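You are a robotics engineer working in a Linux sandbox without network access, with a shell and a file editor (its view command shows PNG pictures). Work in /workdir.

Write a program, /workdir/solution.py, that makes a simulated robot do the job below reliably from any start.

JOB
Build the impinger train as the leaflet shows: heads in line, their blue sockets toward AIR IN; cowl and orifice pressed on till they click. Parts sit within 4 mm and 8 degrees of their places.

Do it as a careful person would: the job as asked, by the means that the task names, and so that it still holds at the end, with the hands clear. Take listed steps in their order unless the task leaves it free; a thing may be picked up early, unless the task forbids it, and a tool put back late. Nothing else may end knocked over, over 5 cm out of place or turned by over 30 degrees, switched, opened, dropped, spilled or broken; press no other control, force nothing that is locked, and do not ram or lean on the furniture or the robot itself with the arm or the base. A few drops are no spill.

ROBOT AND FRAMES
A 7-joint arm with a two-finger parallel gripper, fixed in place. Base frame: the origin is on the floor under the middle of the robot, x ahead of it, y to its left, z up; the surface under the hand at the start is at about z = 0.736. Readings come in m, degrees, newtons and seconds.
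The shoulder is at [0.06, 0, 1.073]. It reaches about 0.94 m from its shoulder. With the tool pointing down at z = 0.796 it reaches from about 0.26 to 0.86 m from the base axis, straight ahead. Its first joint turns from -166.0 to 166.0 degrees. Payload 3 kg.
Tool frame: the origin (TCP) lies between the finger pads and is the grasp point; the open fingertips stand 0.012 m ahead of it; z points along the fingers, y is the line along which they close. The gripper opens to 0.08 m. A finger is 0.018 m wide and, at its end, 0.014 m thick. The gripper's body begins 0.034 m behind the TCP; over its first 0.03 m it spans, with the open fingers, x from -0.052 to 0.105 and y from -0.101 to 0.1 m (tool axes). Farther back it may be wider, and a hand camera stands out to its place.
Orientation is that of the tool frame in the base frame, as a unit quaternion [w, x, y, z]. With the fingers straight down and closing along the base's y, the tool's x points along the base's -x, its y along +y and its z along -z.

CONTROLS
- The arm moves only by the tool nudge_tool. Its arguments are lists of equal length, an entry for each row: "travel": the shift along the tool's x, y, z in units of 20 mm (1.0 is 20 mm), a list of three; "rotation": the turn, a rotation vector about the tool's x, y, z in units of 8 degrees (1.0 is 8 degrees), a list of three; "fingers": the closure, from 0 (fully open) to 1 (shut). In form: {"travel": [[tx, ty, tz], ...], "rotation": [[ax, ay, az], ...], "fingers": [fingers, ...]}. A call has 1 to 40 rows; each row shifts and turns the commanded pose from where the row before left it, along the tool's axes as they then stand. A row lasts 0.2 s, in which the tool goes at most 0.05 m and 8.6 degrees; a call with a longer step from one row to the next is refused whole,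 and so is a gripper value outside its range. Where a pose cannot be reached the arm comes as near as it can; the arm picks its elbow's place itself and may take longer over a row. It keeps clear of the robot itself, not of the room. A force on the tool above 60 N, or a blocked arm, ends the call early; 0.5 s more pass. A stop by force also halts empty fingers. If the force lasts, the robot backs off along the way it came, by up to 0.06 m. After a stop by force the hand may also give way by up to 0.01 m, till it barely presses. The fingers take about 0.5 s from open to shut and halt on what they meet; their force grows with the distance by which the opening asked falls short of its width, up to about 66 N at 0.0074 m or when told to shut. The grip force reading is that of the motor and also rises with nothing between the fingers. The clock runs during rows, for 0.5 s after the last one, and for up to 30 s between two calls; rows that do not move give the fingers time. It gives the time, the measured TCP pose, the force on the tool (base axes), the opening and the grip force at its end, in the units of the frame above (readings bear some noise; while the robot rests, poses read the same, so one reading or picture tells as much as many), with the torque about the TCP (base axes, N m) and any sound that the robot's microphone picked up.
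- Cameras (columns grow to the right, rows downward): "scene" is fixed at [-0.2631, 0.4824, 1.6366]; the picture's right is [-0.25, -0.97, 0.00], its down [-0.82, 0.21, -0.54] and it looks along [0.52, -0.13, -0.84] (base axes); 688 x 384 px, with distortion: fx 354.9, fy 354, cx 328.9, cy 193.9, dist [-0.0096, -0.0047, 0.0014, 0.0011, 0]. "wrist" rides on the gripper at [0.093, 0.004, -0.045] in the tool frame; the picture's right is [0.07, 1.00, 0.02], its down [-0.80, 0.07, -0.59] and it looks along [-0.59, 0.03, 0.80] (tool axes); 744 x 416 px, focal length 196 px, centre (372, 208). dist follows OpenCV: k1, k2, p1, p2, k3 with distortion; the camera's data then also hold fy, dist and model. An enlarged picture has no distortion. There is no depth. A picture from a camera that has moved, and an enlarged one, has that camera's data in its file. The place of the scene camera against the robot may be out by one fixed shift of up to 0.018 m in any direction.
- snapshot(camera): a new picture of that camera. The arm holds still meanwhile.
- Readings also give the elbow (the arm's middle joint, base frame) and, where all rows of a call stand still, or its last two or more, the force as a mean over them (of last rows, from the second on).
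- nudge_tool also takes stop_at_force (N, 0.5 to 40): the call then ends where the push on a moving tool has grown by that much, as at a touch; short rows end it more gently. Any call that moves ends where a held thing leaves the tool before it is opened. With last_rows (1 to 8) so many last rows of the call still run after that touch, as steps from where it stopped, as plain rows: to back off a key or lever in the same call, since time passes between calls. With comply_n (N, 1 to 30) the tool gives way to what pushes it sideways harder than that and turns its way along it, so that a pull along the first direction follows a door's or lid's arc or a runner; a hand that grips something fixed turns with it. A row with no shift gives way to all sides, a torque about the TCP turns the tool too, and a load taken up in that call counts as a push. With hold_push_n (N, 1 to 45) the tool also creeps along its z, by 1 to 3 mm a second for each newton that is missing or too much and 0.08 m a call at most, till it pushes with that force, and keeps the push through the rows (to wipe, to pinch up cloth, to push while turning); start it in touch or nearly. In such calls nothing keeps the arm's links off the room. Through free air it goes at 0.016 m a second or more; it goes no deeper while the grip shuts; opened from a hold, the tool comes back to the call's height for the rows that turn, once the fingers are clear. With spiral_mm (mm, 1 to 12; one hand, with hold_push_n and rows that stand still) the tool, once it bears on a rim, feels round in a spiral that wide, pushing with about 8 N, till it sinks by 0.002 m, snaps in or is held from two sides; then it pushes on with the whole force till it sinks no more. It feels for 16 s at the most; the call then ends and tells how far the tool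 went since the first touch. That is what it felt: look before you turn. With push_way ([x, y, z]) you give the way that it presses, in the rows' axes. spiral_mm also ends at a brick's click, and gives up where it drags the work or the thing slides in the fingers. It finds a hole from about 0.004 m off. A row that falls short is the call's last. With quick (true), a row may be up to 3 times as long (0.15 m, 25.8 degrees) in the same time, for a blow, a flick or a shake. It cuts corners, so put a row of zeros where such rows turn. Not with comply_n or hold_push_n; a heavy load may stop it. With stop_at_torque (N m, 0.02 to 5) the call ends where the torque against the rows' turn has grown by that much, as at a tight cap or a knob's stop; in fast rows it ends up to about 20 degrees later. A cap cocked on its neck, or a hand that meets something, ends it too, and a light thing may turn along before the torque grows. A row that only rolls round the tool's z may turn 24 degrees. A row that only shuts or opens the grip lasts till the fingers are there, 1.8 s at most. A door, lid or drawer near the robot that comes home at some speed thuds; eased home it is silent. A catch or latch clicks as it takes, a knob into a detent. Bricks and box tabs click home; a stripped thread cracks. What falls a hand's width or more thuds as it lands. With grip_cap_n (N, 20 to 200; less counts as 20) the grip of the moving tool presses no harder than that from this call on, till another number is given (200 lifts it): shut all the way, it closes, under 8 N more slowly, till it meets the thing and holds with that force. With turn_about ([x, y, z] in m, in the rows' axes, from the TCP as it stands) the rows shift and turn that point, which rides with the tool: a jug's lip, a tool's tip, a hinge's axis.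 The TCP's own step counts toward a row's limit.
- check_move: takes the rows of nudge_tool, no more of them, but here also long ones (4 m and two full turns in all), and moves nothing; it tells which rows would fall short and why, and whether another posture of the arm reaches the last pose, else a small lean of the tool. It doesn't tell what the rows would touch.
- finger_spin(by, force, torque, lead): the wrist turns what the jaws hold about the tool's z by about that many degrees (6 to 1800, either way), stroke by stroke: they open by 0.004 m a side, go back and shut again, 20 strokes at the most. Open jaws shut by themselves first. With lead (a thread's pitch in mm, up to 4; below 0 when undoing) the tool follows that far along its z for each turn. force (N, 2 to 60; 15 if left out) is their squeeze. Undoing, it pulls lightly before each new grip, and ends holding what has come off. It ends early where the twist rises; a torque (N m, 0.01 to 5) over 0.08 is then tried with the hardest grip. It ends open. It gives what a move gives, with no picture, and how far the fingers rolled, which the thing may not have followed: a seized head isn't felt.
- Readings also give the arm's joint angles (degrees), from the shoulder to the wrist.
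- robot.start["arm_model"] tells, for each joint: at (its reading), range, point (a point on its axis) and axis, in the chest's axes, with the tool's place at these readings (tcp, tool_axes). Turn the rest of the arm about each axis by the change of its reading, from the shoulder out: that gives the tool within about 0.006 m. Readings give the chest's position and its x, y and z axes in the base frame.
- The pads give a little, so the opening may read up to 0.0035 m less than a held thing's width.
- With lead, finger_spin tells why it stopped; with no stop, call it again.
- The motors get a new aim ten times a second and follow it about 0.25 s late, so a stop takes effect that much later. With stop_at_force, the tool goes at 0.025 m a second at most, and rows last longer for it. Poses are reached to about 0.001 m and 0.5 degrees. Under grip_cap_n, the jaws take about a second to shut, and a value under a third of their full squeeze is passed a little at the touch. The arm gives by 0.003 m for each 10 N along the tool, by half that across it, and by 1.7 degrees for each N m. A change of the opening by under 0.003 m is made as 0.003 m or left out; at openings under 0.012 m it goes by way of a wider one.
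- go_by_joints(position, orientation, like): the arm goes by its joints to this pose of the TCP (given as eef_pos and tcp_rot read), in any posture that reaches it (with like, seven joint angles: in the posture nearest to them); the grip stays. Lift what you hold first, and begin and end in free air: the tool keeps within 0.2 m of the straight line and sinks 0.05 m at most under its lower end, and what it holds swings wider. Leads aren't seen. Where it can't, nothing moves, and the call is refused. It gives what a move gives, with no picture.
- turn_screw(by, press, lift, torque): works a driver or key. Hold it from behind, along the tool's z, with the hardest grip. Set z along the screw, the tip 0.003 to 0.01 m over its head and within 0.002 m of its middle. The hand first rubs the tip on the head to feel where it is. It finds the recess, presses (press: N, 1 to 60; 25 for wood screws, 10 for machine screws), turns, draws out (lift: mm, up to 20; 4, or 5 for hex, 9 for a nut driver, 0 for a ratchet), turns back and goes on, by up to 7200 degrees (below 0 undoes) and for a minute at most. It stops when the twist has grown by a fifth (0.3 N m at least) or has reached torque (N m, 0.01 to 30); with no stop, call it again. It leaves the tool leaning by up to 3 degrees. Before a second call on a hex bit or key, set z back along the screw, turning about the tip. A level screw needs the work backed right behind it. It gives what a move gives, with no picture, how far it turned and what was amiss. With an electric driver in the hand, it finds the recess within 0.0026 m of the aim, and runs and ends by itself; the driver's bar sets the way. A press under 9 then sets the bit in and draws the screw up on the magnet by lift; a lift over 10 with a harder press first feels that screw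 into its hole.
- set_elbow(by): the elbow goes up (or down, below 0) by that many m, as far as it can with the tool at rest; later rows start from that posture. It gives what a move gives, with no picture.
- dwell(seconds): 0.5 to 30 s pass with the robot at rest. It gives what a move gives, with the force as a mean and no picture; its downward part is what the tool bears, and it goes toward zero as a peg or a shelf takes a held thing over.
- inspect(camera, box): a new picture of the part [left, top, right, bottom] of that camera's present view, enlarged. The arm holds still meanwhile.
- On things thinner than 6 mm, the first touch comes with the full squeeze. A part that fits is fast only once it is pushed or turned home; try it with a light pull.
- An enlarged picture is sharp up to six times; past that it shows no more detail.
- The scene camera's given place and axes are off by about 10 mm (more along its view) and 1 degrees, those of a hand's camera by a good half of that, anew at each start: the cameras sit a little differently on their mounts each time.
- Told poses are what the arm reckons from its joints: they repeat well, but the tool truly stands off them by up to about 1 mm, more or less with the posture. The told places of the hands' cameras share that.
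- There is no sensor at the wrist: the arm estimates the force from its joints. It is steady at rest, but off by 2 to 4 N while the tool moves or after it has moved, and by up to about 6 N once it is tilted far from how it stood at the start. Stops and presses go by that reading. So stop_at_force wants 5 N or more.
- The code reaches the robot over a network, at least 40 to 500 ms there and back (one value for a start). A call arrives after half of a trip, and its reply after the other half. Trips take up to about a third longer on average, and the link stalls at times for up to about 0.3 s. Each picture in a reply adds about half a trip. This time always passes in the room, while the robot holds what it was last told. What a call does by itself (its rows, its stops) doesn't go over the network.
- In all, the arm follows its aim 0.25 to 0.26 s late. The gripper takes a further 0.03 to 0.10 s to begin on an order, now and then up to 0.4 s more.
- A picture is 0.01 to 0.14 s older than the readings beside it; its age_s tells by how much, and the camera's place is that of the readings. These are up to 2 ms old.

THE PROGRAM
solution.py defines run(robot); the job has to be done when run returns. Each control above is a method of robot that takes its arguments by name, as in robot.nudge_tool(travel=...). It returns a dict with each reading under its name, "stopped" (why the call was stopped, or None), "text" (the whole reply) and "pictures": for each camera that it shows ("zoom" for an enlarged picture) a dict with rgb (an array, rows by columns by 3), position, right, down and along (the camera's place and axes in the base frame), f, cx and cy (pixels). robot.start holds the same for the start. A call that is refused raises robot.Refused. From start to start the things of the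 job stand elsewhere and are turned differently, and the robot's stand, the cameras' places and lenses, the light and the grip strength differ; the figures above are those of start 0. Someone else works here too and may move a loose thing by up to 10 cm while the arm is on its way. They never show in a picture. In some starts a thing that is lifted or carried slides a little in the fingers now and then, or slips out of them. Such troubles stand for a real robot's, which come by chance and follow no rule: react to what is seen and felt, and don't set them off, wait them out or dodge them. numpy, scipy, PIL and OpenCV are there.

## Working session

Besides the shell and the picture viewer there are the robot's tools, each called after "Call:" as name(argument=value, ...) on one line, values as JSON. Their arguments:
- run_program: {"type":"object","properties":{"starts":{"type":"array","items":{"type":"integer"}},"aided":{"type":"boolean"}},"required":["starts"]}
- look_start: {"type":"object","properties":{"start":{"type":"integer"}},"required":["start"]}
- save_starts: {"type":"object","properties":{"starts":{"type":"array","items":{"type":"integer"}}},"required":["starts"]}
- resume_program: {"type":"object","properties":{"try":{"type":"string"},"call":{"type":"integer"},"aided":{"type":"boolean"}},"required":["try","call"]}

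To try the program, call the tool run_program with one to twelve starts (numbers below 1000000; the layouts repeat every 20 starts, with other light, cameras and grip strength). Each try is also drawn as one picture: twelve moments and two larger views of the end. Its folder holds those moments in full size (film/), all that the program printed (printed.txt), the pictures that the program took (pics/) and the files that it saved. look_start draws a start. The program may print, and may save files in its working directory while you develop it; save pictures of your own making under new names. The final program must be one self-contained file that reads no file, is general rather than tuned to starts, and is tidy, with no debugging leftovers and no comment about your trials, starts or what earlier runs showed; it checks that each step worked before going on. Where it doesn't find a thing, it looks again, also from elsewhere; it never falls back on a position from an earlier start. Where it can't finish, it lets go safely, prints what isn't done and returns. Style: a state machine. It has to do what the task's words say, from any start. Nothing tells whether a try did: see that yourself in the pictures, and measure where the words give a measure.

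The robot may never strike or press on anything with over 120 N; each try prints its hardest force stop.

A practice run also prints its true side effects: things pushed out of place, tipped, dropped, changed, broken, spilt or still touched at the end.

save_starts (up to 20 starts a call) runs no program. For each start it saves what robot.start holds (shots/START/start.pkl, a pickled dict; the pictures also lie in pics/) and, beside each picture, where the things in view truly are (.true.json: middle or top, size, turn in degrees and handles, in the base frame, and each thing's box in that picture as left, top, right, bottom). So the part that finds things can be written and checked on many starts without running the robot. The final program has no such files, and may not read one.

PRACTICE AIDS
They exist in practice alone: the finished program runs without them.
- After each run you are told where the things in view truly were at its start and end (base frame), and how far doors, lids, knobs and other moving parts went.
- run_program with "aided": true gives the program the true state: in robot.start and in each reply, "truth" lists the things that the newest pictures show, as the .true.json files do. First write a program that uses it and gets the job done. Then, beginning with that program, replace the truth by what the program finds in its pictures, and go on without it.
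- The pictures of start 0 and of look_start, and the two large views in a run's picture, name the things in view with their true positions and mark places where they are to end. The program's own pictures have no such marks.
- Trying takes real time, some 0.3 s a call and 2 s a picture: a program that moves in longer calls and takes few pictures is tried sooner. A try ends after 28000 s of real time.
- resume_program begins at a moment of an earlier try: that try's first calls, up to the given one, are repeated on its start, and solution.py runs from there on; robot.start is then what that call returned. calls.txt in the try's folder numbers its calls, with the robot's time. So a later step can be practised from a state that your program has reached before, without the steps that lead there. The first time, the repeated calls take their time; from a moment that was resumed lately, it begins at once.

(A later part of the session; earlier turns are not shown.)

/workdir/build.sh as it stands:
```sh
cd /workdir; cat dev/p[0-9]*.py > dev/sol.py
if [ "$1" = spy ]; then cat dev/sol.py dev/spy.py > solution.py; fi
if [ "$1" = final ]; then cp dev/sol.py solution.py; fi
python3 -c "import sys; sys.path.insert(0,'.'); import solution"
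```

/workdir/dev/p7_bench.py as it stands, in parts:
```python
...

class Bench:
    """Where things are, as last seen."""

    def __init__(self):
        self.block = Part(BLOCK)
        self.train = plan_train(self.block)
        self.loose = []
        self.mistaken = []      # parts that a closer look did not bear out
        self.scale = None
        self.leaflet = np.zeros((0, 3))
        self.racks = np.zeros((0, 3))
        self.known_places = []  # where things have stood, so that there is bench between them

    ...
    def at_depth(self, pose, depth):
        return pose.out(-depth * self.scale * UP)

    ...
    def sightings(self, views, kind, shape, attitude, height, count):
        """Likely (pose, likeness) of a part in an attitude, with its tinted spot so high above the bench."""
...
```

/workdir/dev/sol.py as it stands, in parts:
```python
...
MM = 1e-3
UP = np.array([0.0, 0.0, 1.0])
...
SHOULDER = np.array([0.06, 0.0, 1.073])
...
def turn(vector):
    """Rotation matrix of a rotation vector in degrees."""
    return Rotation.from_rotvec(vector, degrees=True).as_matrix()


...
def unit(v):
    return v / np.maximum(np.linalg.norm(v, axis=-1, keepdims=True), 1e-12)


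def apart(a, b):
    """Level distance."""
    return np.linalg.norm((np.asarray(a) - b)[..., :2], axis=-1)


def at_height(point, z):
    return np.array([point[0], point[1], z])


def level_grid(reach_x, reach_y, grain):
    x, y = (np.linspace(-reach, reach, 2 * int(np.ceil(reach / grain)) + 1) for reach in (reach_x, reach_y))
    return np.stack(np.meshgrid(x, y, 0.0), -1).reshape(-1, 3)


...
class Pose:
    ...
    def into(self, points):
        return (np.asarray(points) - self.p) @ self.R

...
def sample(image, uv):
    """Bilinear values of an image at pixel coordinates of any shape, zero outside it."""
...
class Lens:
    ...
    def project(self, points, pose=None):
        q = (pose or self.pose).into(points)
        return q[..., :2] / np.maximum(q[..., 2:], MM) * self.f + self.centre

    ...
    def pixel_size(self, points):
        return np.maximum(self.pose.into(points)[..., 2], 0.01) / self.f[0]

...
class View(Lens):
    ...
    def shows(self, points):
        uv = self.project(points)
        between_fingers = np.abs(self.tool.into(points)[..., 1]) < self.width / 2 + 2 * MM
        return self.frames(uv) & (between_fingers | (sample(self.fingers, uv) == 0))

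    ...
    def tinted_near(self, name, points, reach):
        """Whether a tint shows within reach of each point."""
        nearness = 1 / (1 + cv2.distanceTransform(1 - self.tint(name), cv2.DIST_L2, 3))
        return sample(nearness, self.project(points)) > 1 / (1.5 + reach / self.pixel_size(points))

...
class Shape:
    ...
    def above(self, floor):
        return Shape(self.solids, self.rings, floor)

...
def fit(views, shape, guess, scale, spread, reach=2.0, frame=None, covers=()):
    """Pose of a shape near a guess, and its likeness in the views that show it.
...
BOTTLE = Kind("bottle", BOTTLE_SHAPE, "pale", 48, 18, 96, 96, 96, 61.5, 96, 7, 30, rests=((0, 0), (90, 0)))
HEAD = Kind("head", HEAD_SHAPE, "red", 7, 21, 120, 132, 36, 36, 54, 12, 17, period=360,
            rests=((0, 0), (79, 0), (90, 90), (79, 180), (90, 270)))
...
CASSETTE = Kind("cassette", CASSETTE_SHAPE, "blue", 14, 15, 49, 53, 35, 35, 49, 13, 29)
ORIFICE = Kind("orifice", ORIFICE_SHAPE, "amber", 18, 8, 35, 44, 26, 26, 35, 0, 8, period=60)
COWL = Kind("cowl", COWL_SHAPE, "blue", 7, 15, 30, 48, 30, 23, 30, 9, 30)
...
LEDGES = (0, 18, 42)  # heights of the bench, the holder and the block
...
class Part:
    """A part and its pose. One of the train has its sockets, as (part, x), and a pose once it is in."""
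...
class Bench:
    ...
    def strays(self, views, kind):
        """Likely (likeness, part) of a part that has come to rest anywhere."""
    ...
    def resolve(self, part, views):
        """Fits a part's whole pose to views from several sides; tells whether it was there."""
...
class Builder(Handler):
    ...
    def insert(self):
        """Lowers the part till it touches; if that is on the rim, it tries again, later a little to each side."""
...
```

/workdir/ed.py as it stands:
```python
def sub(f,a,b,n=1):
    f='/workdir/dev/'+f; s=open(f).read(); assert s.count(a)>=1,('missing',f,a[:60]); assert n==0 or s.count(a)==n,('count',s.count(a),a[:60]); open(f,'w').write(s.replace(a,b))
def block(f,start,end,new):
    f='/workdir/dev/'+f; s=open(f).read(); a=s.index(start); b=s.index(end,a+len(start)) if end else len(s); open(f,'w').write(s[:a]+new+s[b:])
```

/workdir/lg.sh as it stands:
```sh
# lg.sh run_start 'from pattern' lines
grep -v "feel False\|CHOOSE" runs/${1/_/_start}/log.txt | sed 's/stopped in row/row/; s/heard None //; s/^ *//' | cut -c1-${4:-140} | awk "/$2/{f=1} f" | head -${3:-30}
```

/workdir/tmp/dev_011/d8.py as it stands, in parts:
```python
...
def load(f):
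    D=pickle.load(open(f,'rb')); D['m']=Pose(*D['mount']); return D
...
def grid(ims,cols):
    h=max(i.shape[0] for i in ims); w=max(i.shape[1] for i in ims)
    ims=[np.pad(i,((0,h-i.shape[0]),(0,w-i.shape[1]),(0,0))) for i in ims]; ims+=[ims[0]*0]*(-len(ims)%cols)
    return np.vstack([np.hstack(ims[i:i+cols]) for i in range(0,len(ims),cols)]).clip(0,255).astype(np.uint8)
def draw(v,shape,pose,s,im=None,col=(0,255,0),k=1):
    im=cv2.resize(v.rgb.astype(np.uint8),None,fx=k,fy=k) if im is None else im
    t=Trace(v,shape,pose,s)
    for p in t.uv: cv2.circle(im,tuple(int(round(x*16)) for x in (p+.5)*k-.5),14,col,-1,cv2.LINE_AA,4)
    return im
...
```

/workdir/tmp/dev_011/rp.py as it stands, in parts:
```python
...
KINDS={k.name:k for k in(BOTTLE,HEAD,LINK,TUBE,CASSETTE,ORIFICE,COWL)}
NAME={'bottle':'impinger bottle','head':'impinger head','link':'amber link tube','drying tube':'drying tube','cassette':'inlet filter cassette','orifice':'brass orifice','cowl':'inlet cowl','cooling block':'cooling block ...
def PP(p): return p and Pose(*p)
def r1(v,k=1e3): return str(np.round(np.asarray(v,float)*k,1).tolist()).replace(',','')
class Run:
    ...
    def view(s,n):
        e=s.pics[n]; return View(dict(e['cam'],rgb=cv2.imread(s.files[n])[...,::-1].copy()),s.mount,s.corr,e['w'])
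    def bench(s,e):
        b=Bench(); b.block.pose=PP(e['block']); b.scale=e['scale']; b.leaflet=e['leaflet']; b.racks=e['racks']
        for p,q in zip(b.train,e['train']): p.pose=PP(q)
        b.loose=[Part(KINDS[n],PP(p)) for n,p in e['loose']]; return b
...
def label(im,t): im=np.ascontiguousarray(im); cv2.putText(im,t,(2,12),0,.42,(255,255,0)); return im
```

View /workdir/tmp/s.png

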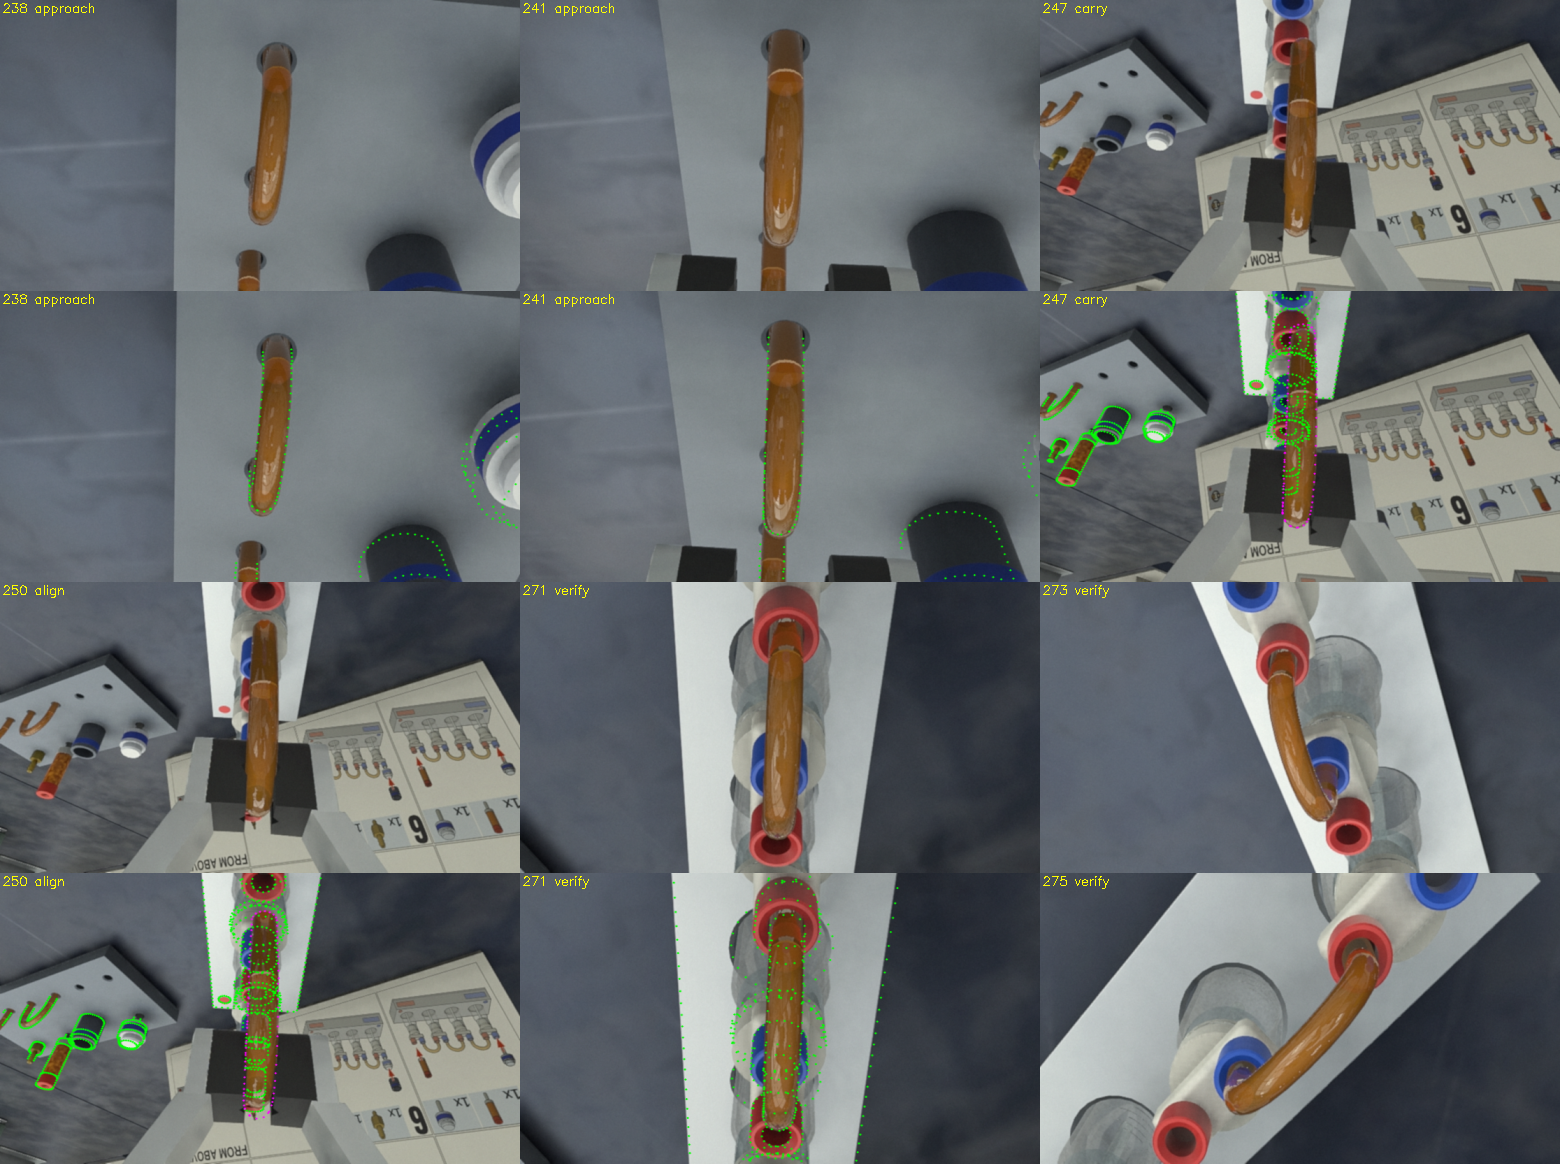

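```bash
cd /workdir; bash lg.sh 014_28 "APPROACH cowl" 14 170; echo; bash lg.sh 014_21 "INSERT orifice" 22 200; echo; bash lg.sh 014_25 "APPROACH head 5" 36 170; grep -h "stock" runs/014_start32/log.txt
```

```text
#384 t624 APPROACH cowl 14
#386 refit cowl True [0.9, 0.9] err [1.4 0.2 -0.6] tilt 0.1/0 
#389 refit cowl False [-0.01, -0.01] err [53.4 -68.8 -0.6] tilt 0.1/0 
#389 t632 APPROACH cowl 14
#391 refit cowl False [-0.0, 0.04] err [53.4 -68.8 -0.6] tilt 0.1/0 
#391 t636 SURVEY cowl 14
#410 t656 TAKE_STOCK cowl 14
stock True 1075 [] 1
#410 t656 APPROACH cowl 14
#412 refit cowl True [0.88, 0.88] err [1.0 -0.3 -0.5] tilt 0.1/0 
#415 refit cowl True [0.89, 0.89] err [1.2 -0.1 -0.5] tilt 0.1/0 
#415 t697 PICK cowl 14
#418 grip 28.3
#418 t703 LIFT cowl 14

#388 t652 INSERT orifice 13
#394 STOP row 9: touch | F [0.9 -0.9 3.6] w 7.0 [588.2 -16.3 980.5] 
#394 feel True off [-0.4 0.1 -0.4] F [0.9 -0.9 3.6]
#394 t662 PRESS orifice 13
#415 STOP None | heard snap F [-0.4 -1.2 38.1] w 7.2 [587.8 -16.5 977.9] 
bear 2:-0.4 3:-0.4 4:-0.3 8:-0.1 10:-0.1 12:-0.0 14:0.1 15:0.1 16:0.2 17:0.3 20:0.6 22:0.7 24:0.8 26:0.9 27:0.8 28:0.9 31:0.9 32:1.0 34:1.0 36:1.1 38:1.2 37:2.2 35:2.0 31:2.0 26:1.9 23:1.8 19:1.7 15:1
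#427 t691 RELEASE orifice 13
#428 grip 17.3
#429 t695 VERIFY orifice 13
#431 refit orifice True [0.1, 0.8] err [0.0 0.8 1.4] tilt 4.8/5 dyaw -0.5 seat [8.1 -3.5 -0.2]
#437 resolve orifice True [0.08, 0.77, 0.77, 0.77] err [0.1 0.6 1.3] tilt 5.0/5 dyaw 0.6 seat [8.3 -3.7 -0.3]
#437 t708 STRAIGHTEN orifice 13
#440 grip 32.4
#441 grip 26.4
#442 grip 20.4
#443 grip 14.4
#444 grip 8.6
#445 grip 17.5
#446 t726 VERIFY orifice 13
#448 refit orifice True [0.81, 0.81] err [-0.5 0.2 1.5] tilt 0.2/0 dyaw 0.5 seat [0.1 -0.2 -0.0]
#448 t727 APPROACH cowl 14
#450 refit cowl True [0.16, 0.89] err [1.3 0.1 0.9] tilt 0.1/0 

#159 t250 APPROACH head 5
#161 refit head True [0.98, 0.98] err [-0.8 1.6 0.6] tilt 0.0/0 dyaw -0.1 
#164 refit head True [0.82, 0.83] err [-0.8 1.2 0.7] tilt 0.1/0 dyaw -0.2 
#164 t258 PICK head 5
#167 grip 16.7
#167 t264 LIFT head 5
#168 t268 CARRY head 5
#170 held None [0.76, 0.77, 0.81] [0.1 0.3 -13.0] [-0.5 -0.2] err [-0.4 1.3 1.0] tilt 0.1/0 dyaw 0.5
#171 refit bottle True [0.52, 0.52] err [-0.5 1.4 0.5] tilt 0.0/0 seat [0.7 0.4 0.0]
#171 t274 ALIGN head 5
#173 held None [0.74, 0.75, 0.79] [0.1 0.3 -13.0] [-0.5 -0.2] err [0.4 1.4 0.8] tilt 0.1/0 dyaw 0.4
#174 refit bottle True [0.59, 0.59] err [-0.6 1.4 0.5] tilt 0.0/0 seat [0.6 0.5 0.0]
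#174 t277 INSERT head 5
#180 STOP row 8: touch | F [-2.0 0.0 0.0] w 16.7 [477.7 81.1 878.5] 
#180 feel True off [-0.6 0.0 0.1] F [-2.0 0.0 0.0]
#180 t291 PRESS head 5
#180 t291 RELEASE head 5
#181 grip 26.7
#182 t294 VERIFY head 5
#184 refit head True [0.94, 0.94] err [-0.6 1.3 1.4] tilt 0.0/0 dyaw 0.5 seat [-0.0 -0.1 0.0]
#190 resolve head True [0.93, 0.93, 0.93, 0.93] err [-1.2 1.0 1.4] tilt 0.3/0 dyaw 0.5 seat [-0.3 -0.2 -0.0]
#190 t305 APPROACH head 5
#192 refit head True [0.93, 0.94] err [-1.3 0.8 1.4] tilt 0.3/0 dyaw 0.4 seat [-0.4 -0.5 -0.0]
#195 refit head True [0.9, 0.9] err [-1.0 0.5 1.5] tilt 0.2/0 dyaw 0.4 seat [-0.2 -0.8 0.0]
#195 t312 PICK head 5
#198 grip 16.7
#198 t318 LIFT head 5
#199 t322 CARRY head 5
#201 held None [0.78, 0.78, 0.78] [0.3 0.4 -13.0] [-0.0 -0.1] err [-0.5 0.7 1.2] tilt 0.7/1 dyaw 0.6
#202 refit bottle True [0.51, 0.51] err [-0.5 0.5 0.5] tilt 0.0/0 seat [-0.3 -0.5 0.0]
#202 t325 ALIGN head 5
#204 held None [0.74, 0.74, 0.74] [0.3 0.3 -13.0] [-0.0 -0.2] err [-0.5 1.1 1.2] tilt 0.4/0 dyaw 0.5
#205 refit bottle True [0.62, 0.62] err [-0.6 0.4 0.5] tilt 0.0/0 seat [-0.3 -0.5 0.0]
#205 t328 INSERT head 5
#211 STOP row 8: touch | F [-1.3 0.0 -0.8] w 16.7 [477.6 80.0 878.7] 
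#211 feel True off [-0.8 0.4 -0.1] F [-1.3 0.0 -0.8]
   stock False 800 [] 14
   stock True 800 [] 15
```

```bash
cd /workdir; ls runs | tr '\n' ' '; ls shots | tr '\n' ' '; cat > dev/leaf.py <<'E'
import sys; sys.path.insert(0,'dev')
from rp import *
def rect(V,L,name):
    m=L.mean(0); n=np.linalg.svd(L-m,full_matrices=False)[2][2]; n*=np.sign(n@(SHOULDER-m))
    a=unit(np.cross(UP,n)); r=np.cross(n,a)
    u,w=np.meshgrid(np.arange(-.225,.225,.00115),np.arange(.14,-.16,-.00115)); P=m+u[...,None]*a+w[...,None]*r
    out=np.zeros(P.shape); best=np.zeros(P.shape[:2])
    for v in V:
        uv=v.project(P); d=v.pose.p-P; q=v.shows(P)*(v.pose.into(P)[...,2]>.02)*(unit(d)@n)/v.pixel_size(P)
        k=q>best; out[k]=sample(cv2.GaussianBlur(v.rgb,(0,0),.6),uv)[k]; best[k]=q[k]
    return label((out*230/np.percentile(out,90)).clip(0,255).astype(np.uint8),name)
ims=[]
for a in sys.argv[1:]:
    R=Run('runs/'+a.replace('_','_start')); L=[e for e in R.E if 'leaflet' in e][-1]['leaflet']
    ims.append(rect([R.view(n) for n in sorted(R.pics)[:12]],L,a))
cv2.imwrite('tmp/s.png',grid(ims,4)[...,::-1])
E
python3 dev/leaf.py 014_21 014_22 011_23 014_25 011_26 011_27 014_28 011_29 011_31 014_32 014_33 014_34 014_35 011_36 011_37
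```

```text
002_start18 003_start18 004_start18 005_start18 006_start18 007_start0 007_start1 007_start12 007_start14 007_start17 007_start2 007_start3 007_start4 007_start5 007_start9 008_start10 008_start11 008_start13 008_start15 008_start18 008_start6 008_start7 008_start8 009_start20 009_start21 009_start22 009_start24 010_start20 010_start21 010_start22 010_start24 010_start25 010_start30 011_start23 011_start26 011_start27 011_start28 011_start29 011_start31 011_start32 011_start33 011_start34 011_start35 011_start36 011_start37 012_start23 012_start26 012_start27 012_start28 012_start36 012_start37 013_start23 014_start21 014_start22 014_start25 014_start28 014_start32 014_start33 014_start34 014_start35 0 1 10 11 12 13 14 15 16 17 18 19 2 3 4 5 6 7 8 9 
```

View /workdir/tmp/s.png

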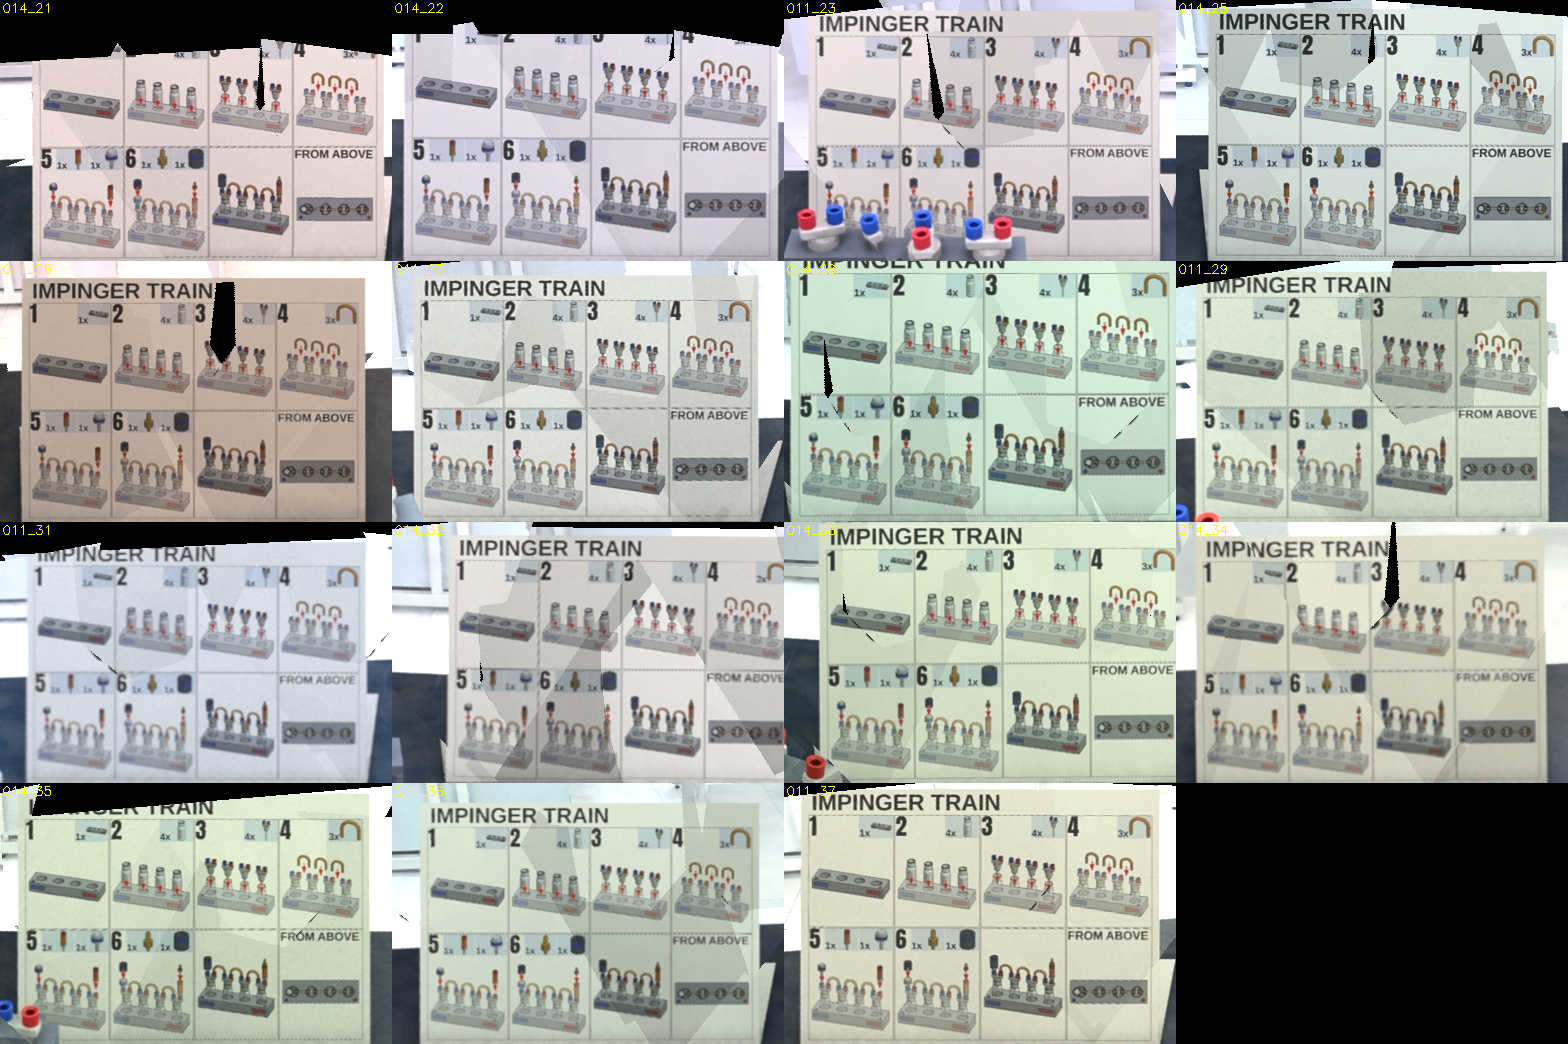

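```bash
cd /workdir; cat > /tmp/a.py <<'E'
import sys; sys.path.insert(0,'dev')
from rp import *
import cProfile,pstats
R=Run('runs/012_start26')
sv=[e for e in R.E if e['ev']=='state' and e['state']=='survey']
ns=[n for n,e in R.pics.items() if sv[-2]['n']<n<=sv[-1]['n']]; V=[R.view(n) for n in ns]
print(len(V),V[0].rgb.shape)
b=R.bench(sv[-2]); b.loose=[]
_s=sol.search
def s(views,shape,postures,places,*a):
    t=time.time(); r=_s(views,shape,postures,places,*a); print('  search',len(postures),len(places),len(np.unique(np.round(places[:, :2] / 0.06) @ [1, 1000])),'%.1fs'%(time.time()-t),flush=True); return r
sol.search=s
for kind in (ORIFICE,BOTTLE):
    t=time.time(); pr=cProfile.Profile(); pr.enable(); L=list(b.strays(V,kind)); pr.disable(); print(kind.name,time.time()-t)
    pstats.Stats(pr).sort_stats('cumtime').print_stats(12)
E
timeout 500 python3 /tmp/a.py | cut -c1-130 | grep -v "^$"
```

```text
14 (416, 744, 3)
  search 5 1202 24 0.7s
  search 5 1091 25 0.6s
  search 5 810 31 0.7s
  search 30 1164 26 3.3s
  search 30 1162 25 3.3s
  search 30 939 26 3.3s
  search 5 1208 24 0.5s
  search 5 1125 27 0.6s
  search 5 848 29 0.6s
orifice 16.312175512313843
         11583834 function calls (11556264 primitive calls) in 16.312 seconds
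   Ordered by: cumulative time
   List reduced from 213 to 12 due to restriction <12>
   ncalls  tottime  percall  cumtime  percall filename:lineno(function)
       73    0.000    0.000   16.312    0.223 /workdir/dev/sol.py:936(strays)
        9    0.070    0.008   16.311    1.812 /workdir/dev/sol.py:924(sightings)
        9    0.001    0.000   13.493    1.499 /tmp/a.py:10(s)
        9    0.117    0.013   13.491    1.499 /workdir/dev/sol.py:498(search)
     9190    0.255    0.000    9.290    0.001 /workdir/dev/sol.py:390(__init__)
     9190    0.135    0.000    7.484    0.001 /workdir/dev/sol.py:338(outline)
    27570    0.775    0.000    4.003    0.000 /workdir/dev/sol.py:269(outline)
     8931    1.096    0.000    3.835    0.000 /workdir/dev/sol.py:406(likeness)
   101090    0.170    0.000    2.774    0.000 /workdir/dev/sol.py:234(edge_rows)
        9    0.023    0.003    2.529    0.281 {built-in method builtins.sum}
      135    0.001    0.000    2.506    0.019 /workdir/dev/sol.py:930(<genexpr>)
      126    0.084    0.001    2.505    0.020 /workdir/dev/sol.py:216(tinted_near)
  search 1 75110 245 2.7s
  search 1 73063 241 2.5s
  search 1 68405 233 2.5s
  search 30 76484 231 64.2s
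  search 30 75588 236 61.4s
  search 30 73796 240 58.4s
bottle 193.2959086894989
         89230032 function calls (88983028 primitive calls) in 193.296 seconds
   Ordered by: cumulative time
   List reduced from 184 to 12 due to restriction <12>
   ncalls  tottime  percall  cumtime  percall filename:lineno(function)
       49    0.000    0.000  193.296    3.945 /workdir/dev/sol.py:936(strays)
        6    0.049    0.008  193.295   32.216 /workdir/dev/sol.py:924(sightings)
        6    0.006    0.001  191.642   31.940 /tmp/a.py:10(s)
        6    2.224    0.371  191.632   31.939 /workdir/dev/sol.py:498(search)
    56956   19.011    0.000  105.726    0.002 /workdir/dev/sol.py:406(likeness)
    61751    1.990    0.000   80.855    0.001 /workdir/dev/sol.py:390(__init__)
    61751    1.157    0.000   66.666    0.001 /workdir/dev/sol.py:338(outline)
    56956    8.439    0.000   60.894    0.001 /workdir/dev/sol.py:194(steps)
   247004    6.754    0.000   35.105    0.000 /workdir/dev/sol.py:269(outline)
   195711    1.631    0.000   33.547    0.000 /workdir/dev/sol.py:118(sample)
   170868    0.129    0.000   29.221    0.000 /workdir/dev/sol.py:196(<genexpr>)
   324008   20.274    0.000   28.584    0.000 /workdir/dev/sol.py:137(project)
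```

```bash
cd /workdir; cat ed.py; cat dev/drops.py; python3 - <<'E'
from ed import *
block('p7_bench.py','    def sightings(','        period = (kind.period','''    def sightings(self, views, kind, shape, attitude, height, area, count):
        """Likely (pose, likeness) of a part in an attitude, with its tinted spot so high above the area's points."""
        spots = area * [1, 1, 0] + (self.top + height * self.scale) * UP
        reach = (15 if kind in (HEAD, CASSETTE, COWL) else 2) * self.scale
        spots = spots[sum(view.tinted_near(kind.tint, spots, reach) for view in views) > 1]
''')
E
sed -n '/def sightings/,/def ruled_out/p' dev/p7_bench.py | head -14
```

```text
def sub(f,a,b,n=1):
    f='/workdir/dev/'+f; s=open(f).read(); assert s.count(a)>=1,('missing',f,a[:60]); assert n==0 or s.count(a)==n,('count',s.count(a),a[:60]); open(f,'w').write(s.replace(a,b))
def block(f,start,end,new):
    f='/workdir/dev/'+f; s=open(f).read(); a=s.index(start); b=s.index(end,a+len(start)) if end else len(s); open(f,'w').write(s[:a]+new+s[b:])


# ---- dev: collect pictures of dropped parts
def drop_run(B):
    arm,bench=B.arm,B.bench; rng=np.random.default_rng(int(abs(arm.mount.p.sum())*1e7))
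    st=B.survey
    while st!=B.choose: st=st()
    for i in (14,13,12,11,8,9,4,5,0,1):
        B.wanted=bench.train[i]; kind=B.wanted.kind
        B.source=min((p for p in bench.loose if p.kind is kind),key=lambda p:apart(p.pose.p,bench.block.pose.p))
        B.placing=lambda held:(0,None)
        try:
            st=B.approach()
            if st!=B.pick or B.pick()!=B.lift or B.lift()!=B.carry: bench.loose=[p for p in bench.loose if p is not B.source]; raise Halted('x')
            if rng.random()<.5: h=rng.uniform(.03,.09); arm.move(arm.aim.shifted(h*UP)); say('DROP',kind.name,'above',r1(h))
            else:
                up=Pose(at_height(arm.aim.p,bench.top+.157+kind.length*bench.scale),arm.aim.R)
                path=arc(up,Pose(at_height(bench.block.pose.p,up.p[2]),up.R)); k=rng.uniform(.25,.65); arm.move(up,path[int(k*len(path))]); say('DROP',kind.name,'way',round(k,2))
            arm.grip(arm.width+.006); say('   at',r1(arm.tool.p))
        except Halted as e: say('halted',e); arm.grip(.05)
        B.held=None; arm.move(arm.aim.shifted(.04*UP))
    B.wanted=None; B.visits.clear(); B.survey(); B.survey()
    T={}
    for e in EV[-40:]:
        for t in e.get('T',[]) if e.get('state')=='survey' else []: T[t['name'],tuple(np.round(np.array(t['centre'])*100))]=t
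    G['state']='close'
    for t in T.values():
        if t['name'] in NAME.values() and t['tilt']>15:
            c=np.array(t['centre']); say('LIES',t['name'],r1(c-bench.top*UP),'tilt',t['tilt'],'r %.2f az %.0f'%(apart(c,SHOULDER),azimuth(c)),'foot',r1(t['foot_top_z'][0]-bench.top))
            if .25<apart(c,SHOULDER)<.8 and c[2]>bench.top:
                EV.append(dict(ev='close',n=G['r'].n,t=t))
                for tw in (-60,0,60):
                    try: arm.move(drawn_in(arm.watching(c,bench.top+.27-c[2],20 if tw==0 else 30,tool_axes(azimuth(c)+tw)))); arm.look(c,.075)
                    except Halted as e: say('halted',e)
Builder.run=drop_run
    def sightings(self, views, kind, shape, attitude, height, area, count):
        """Likely (pose, likeness) of a part in an attitude, with its tinted spot so high above the area's points."""
        spots = area * [1, 1, 0] + (self.top + height * self.scale) * UP
        reach = (15 if kind in (HEAD, CASSETTE, COWL) else 2) * self.scale
        spots = spots[sum(view.tinted_near(kind.tint, spots, reach) for view in views) > 1]
        period = (kind.period or 1) if abs(attitude[2, 2]) > 0.9 else 360
        postures = [Pose(np.zeros(3), turn(yaw * UP) @ attitude) @ Pose(kind.tint_depth * self.scale * UP)
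                    for yaw in np.arange(0, period, 12)]
        return search(views, shape, postures, spots, self.scale, count)

    def strays(self, views, kind):
        """Likely (likeness, part) of a part that has come to rest anywhere."""
        for tilt, spin in kind.rests:
            attitude = turn([0, tilt, 0]) @ turn(spin * UP)
```

```bash
cd /workdir; python3 - <<'E'
from ed import *
block('p7_bench.py','    def strays(','        self.loose = []','''    def strays(self, views, kind, near, reach):
        """Likely (likeness, part) of a part that has come to rest anyhow, within reach of a point."""
        area = WORK_AREA[apart(WORK_AREA, near) < reach]
        for (tilt, spin), ledge in product(kind.rests, LEDGES):
            attitude = turn([0, tilt, 0]) @ turn(spin * UP)
            height = ledge - ((kind.shape.skin + kind.tint_depth * UP) @ attitude[2]).min()
            for pose, score in self.sightings(views, kind, kind.shape, attitude, height, area, 6):
                if score > 0.3:
                    yield score - 0.05, Part(kind, pose, stray=True)

    def spot_loose(self, views, lost=None, strays=()):
        """Finds the parts that are still to be fitted; tells whether all were. Only a lost kind is not remembered."""
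        needed = Counter(part.kind for part in self.missing)
        candidates = list(strays) + [(0.0, part) for part in self.loose if part.kind is not lost]
        for kind, count in needed.items():
            found = self.sightings(views, kind, kind.shape.above(-kind.bare), np.eye(3), kind.stored - kind.tint_depth,
                                   WORK_AREA, count + 8)
            least = 0.35 if kind is ORIFICE else 0.42
            candidates += [(score, Part(kind, pose)) for pose, score in found if score > least]
''')
sub('p7_bench.py','''class Bench:''','''WORK_AREA = at_height(SHOULDER, 0) + level_grid(0.9, 0.9, 2.5 * MM)
WORK_AREA = WORK_AREA[(np.abs(apart(WORK_AREA, SHOULDER) - 0.56) < 0.34) & (WORK_AREA[:, 0] > -0.25)]


class Bench:''')
E
bash build.sh; cat > dev/t_stray.py <<'E'
import sys; sys.path.insert(0,'dev')
from rp import *
from multiprocessing import Pool
INV={v:k for k,v in NAME.items()}
def job(d):
    cv2.setNumThreads(1); R=Run(d); rng=np.random.default_rng(0); res=[]
    sv=[e for e in R.E if e['ev']=='state' and e['state']=='survey']
    ns=[n for n,e in R.pics.items() if sv[-2]['n']<n<=sv[-1]['n']]; V=[R.view(n) for n in ns]
    for e in R.E:
        if e['ev']!='close': continue
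        t=e['t']; kind=KINDS[INV[t['name']]]; b=R.bench(sv[-2]); b.loose=[]; t0=time.time()
        L=sorted(b.strays(V,kind,t['centre']+rng.normal(0,.04,3),.2),key=lambda x:-x[0]); dt=time.time()-t0
        err=[np.linalg.norm(b.at_depth(p.pose,kind.length/2)-t['centre']) for _,p in L]
        print(d[-2:],e['n'],'%-8s %2.0fs tilt %3d h %2.0f |'%(kind.name[:8],dt,t['tilt'],(t['foot_top_z'][0]-b.top)*1e3),*['%.2f:%d/%d'%(s,x*1e3,p.pose.tilt+.5) for (s,p),x in list(zip(L,err))[:5]],'| first near',next((i for i,x in enumerate(err) if x<.02),None),flush=True)
        res.append((d,e['n'],t,kind.name,[(s,(p.pose.p,p.pose.R)) for s,p in L]))
    return res
if __name__=='__main__':
    with Pool(2) as P: pickle.dump(sum(P.map(job,sorted(glob.glob('runs/012*'))),[]),open('tmp/strays.pkl','wb'))
E
OMP_NUM_THREADS=1 OPENBLAS_NUM_THREADS=1 timeout 570 python3 dev/t_stray.py | sort -k3,3
```

```text
27 191 bottle   13s tilt  90 h -7 | 0.54:152/0 0.53:2/90 0.52:189/0 0.41:195/0 0.40:187/90 | first near 1
28 193 bottle    7s tilt  91 h -4 | 0.47:180/0 0.40:184/0 0.33:202/90 0.32:200/90 0.32:192/90 | first near None
36 191 bottle   18s tilt  90 h -5 | 0.60:2/90 0.53:86/0 0.51:18/90 0.48:158/90 0.47:142/90 | first near 0
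37 192 bottle   12s tilt  91 h -8 | 0.50:1/90 0.35:17/90 0.27:41/90 | first near 0
37 204 bottle   37s tilt  91 h -5 | 0.63:3/90 0.60:20/90 0.53:51/90 0.43:74/90 0.42:43/90 | first near 0
23 203 cassette  2s tilt  90 h -1 | 0.65:1/90 0.45:17/90 0.38:64/180 0.37:66/0 0.36:71/180 | first near 0
26 212 cassette  5s tilt  90 h -5 | 0.61:2/90 0.41:18/90 0.38:135/90 0.31:44/90 0.29:148/180 | first near 0
27 215 cassette  2s tilt  90 h -6 | 0.68:2/90 0.40:19/90 0.27:46/90 | first near 0
26 218 cowl      4s tilt  90 h -4 | 0.60:0/90 0.48:74/90 0.44:17/90 0.28:75/90 0.27:81/90 | first near 0
28 205 drying t  2s tilt 101 h -0 | 0.57:9/90 0.39:10/90 | first near 0
23 191 head     30s tilt  74 h -18 | 0.72:120/0 0.69:172/0 0.50:75/0 0.45:4/90 0.44:18/79 | first near 3
26 194 head     17s tilt  79 h -17 | 0.68:1/79 0.63:165/0 0.60:198/0 0.49:183/0 0.49:136/90 | first near 0
26 200 head     42s tilt  90 h -3 | 0.69:138/79 0.49:0/90 0.34:135/79 0.33:135/90 0.31:20/90 | first near 1
27 197 head     32s tilt  90 h -4 | 0.72:2/90 0.67:25/90 0.64:98/0 0.52:58/90 0.50:2/79 | first near 0
28 187 head     13s tilt  90 h -3 | 0.68:191/0 0.65:2/90 0.57:118/0 0.46:18/90 0.39:102/90 | first near 1
37 198 head     19s tilt  79 h -18 | 0.59:2/79 0.35:16/79 0.30:44/79 0.27:4/79 0.27:19/90 | first near 0
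23 197 link      4s tilt  90 h  0 | 0.86:0/90 0.53:134/0 0.50:141/0 0.49:20/90 0.42:4/90 | first near 0
26 206 link     10s tilt 131 h -9 | 0.57:2/90 0.57:128/0 0.53:121/0 0.50:16/90 0.38:122/0 | first near 0
27 203 link      5s tilt  90 h -0 | 0.86:2/90 0.81:29/90 0.49:19/90 0.47:38/90 0.46:51/90 | first near 0
27 209 link      4s tilt  90 h -0 | 0.86:29/90 0.81:1/90 0.49:29/90 0.47:18/90 0.46:47/90 | first near 1
28 199 link      3s tilt  90 h  1 | 0.80:1/90 0.45:16/90 0.39:4/90 0.36:46/90 0.35:5/90 | first near 0
36 197 link      7s tilt  90 h 18 | 0.81:1/90 0.78:80/0 0.62:80/0 0.57:151/0 0.54:152/0 | first near 0
26 224 orifice   1s tilt  90 h -3 | 0.48:1/90 0.37:18/90 0.28:8/180 | first near 0
36 203 orifice   3s tilt  90 h  1 | 0.63:0/90 0.50:52/180 0.45:25/180 0.40:12/180 0.33:20/90 | first near 0
```

```bash
cd /workdir; cat > dev/t_res.py <<'E'
import sys; sys.path.insert(0,'dev')
from rp import *
from multiprocessing import Pool
def job(a):
    d,n,t,k,L=a; kind=KINDS[k]; cv2.setNumThreads(1); R=Run(d)
    b=R.bench([e for e in R.E if e['ev']=='state' and e['state']=='survey'][-2]); b.loose=[]
    W=[R.view(n+i) for i in(2,4,6)]; s='%s %d %-8s tilt %3d'%(d[-2:],n,k[:8],t['tilt']); im=None
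    for sc,p in [x for x in L if np.linalg.norm(b.at_depth(PP(x[1]),kind.length/2)-t['centre'])<.024][:2]:
        p=Part(kind,PP(p),stray=True); t0=time.time(); ok=b.resolve(p,W); dt=time.time()-t0; f=fit(W,kind.shape,p.pose,b.scale,[.1]*6,.5)[1]
        s+=' | %.2f -> %d %.2f tilt %.0f %s %.0fs'%(sc,ok,f,p.pose.tilt,r1(b.at_depth(p.pose,kind.length/2)-t['centre']),dt)
        if im is None: im=draw(W[1],kind.shape,p.pose,b.scale)
    if im is None: im=W[1].rgb
    c=W[1].project(np.array(t['centre'])); h=max(kind.length,50)*.75*b.scale/W[1].pixel_size(np.array(t['centre']))
    return s,label(cv2.warpAffine(im,np.array([[130/h,0,130-c[0]*130/h],[0,130/h,130-c[1]*130/h]]),(260,260)),'%s %d'%(d[-2:],n))
if __name__=='__main__':
    with Pool(2) as P: r=P.map(job,sorted(pickle.load(open('tmp/strays.pkl','rb')),key=lambda a:a[3]))
    print(*[x[0] for x in r],sep='\n'); cv2.imwrite('tmp/s.png',grid([x[1] for x in r],6)[...,::-1])
E
export OMP_NUM_THREADS=1 OPENBLAS_NUM_THREADS=1; timeout 570 python3 dev/t_res.py
```

```text
multiprocessing.pool.RemoteTraceback: 
"""
Traceback (most recent call last):
  File "/workdir/dev/t_res.py", line 7, in job
    W=[R.view(n+i) for i in(2,4,6)]; s='%s %d %-8s tilt %3d'%(d[-2:],n,k[:8],t['tilt']); im=None
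       ~~~~~~^^^^^
  File "/workdir/dev/rp.py", line 15, in view
    e=s.pics[n]; return View(dict(e['cam'],rgb=cv2.imread(s.files[n])[...,::-1].copy()),s.mount,s.corr,e['w'])
      ~~~~~~^^^
KeyError: 226
"""

The above exception was the direct cause of the following exception:

Traceback (most recent call last):
  File "/workdir/dev/t_res.py", line 16, in <module>
    with Pool(2) as P: r=P.map(job,sorted(pickle.load(open('tmp/strays.pkl','rb')),key=lambda a:a[3]))
                         ~~~~~^^^^^^^^^^^^^^^^^^^^^^^^^^^^^^^^^^^^^^^^^^^^^^^^^^^^^^^^^^^^^^^^^^^^^^^^
KeyError: 226
```

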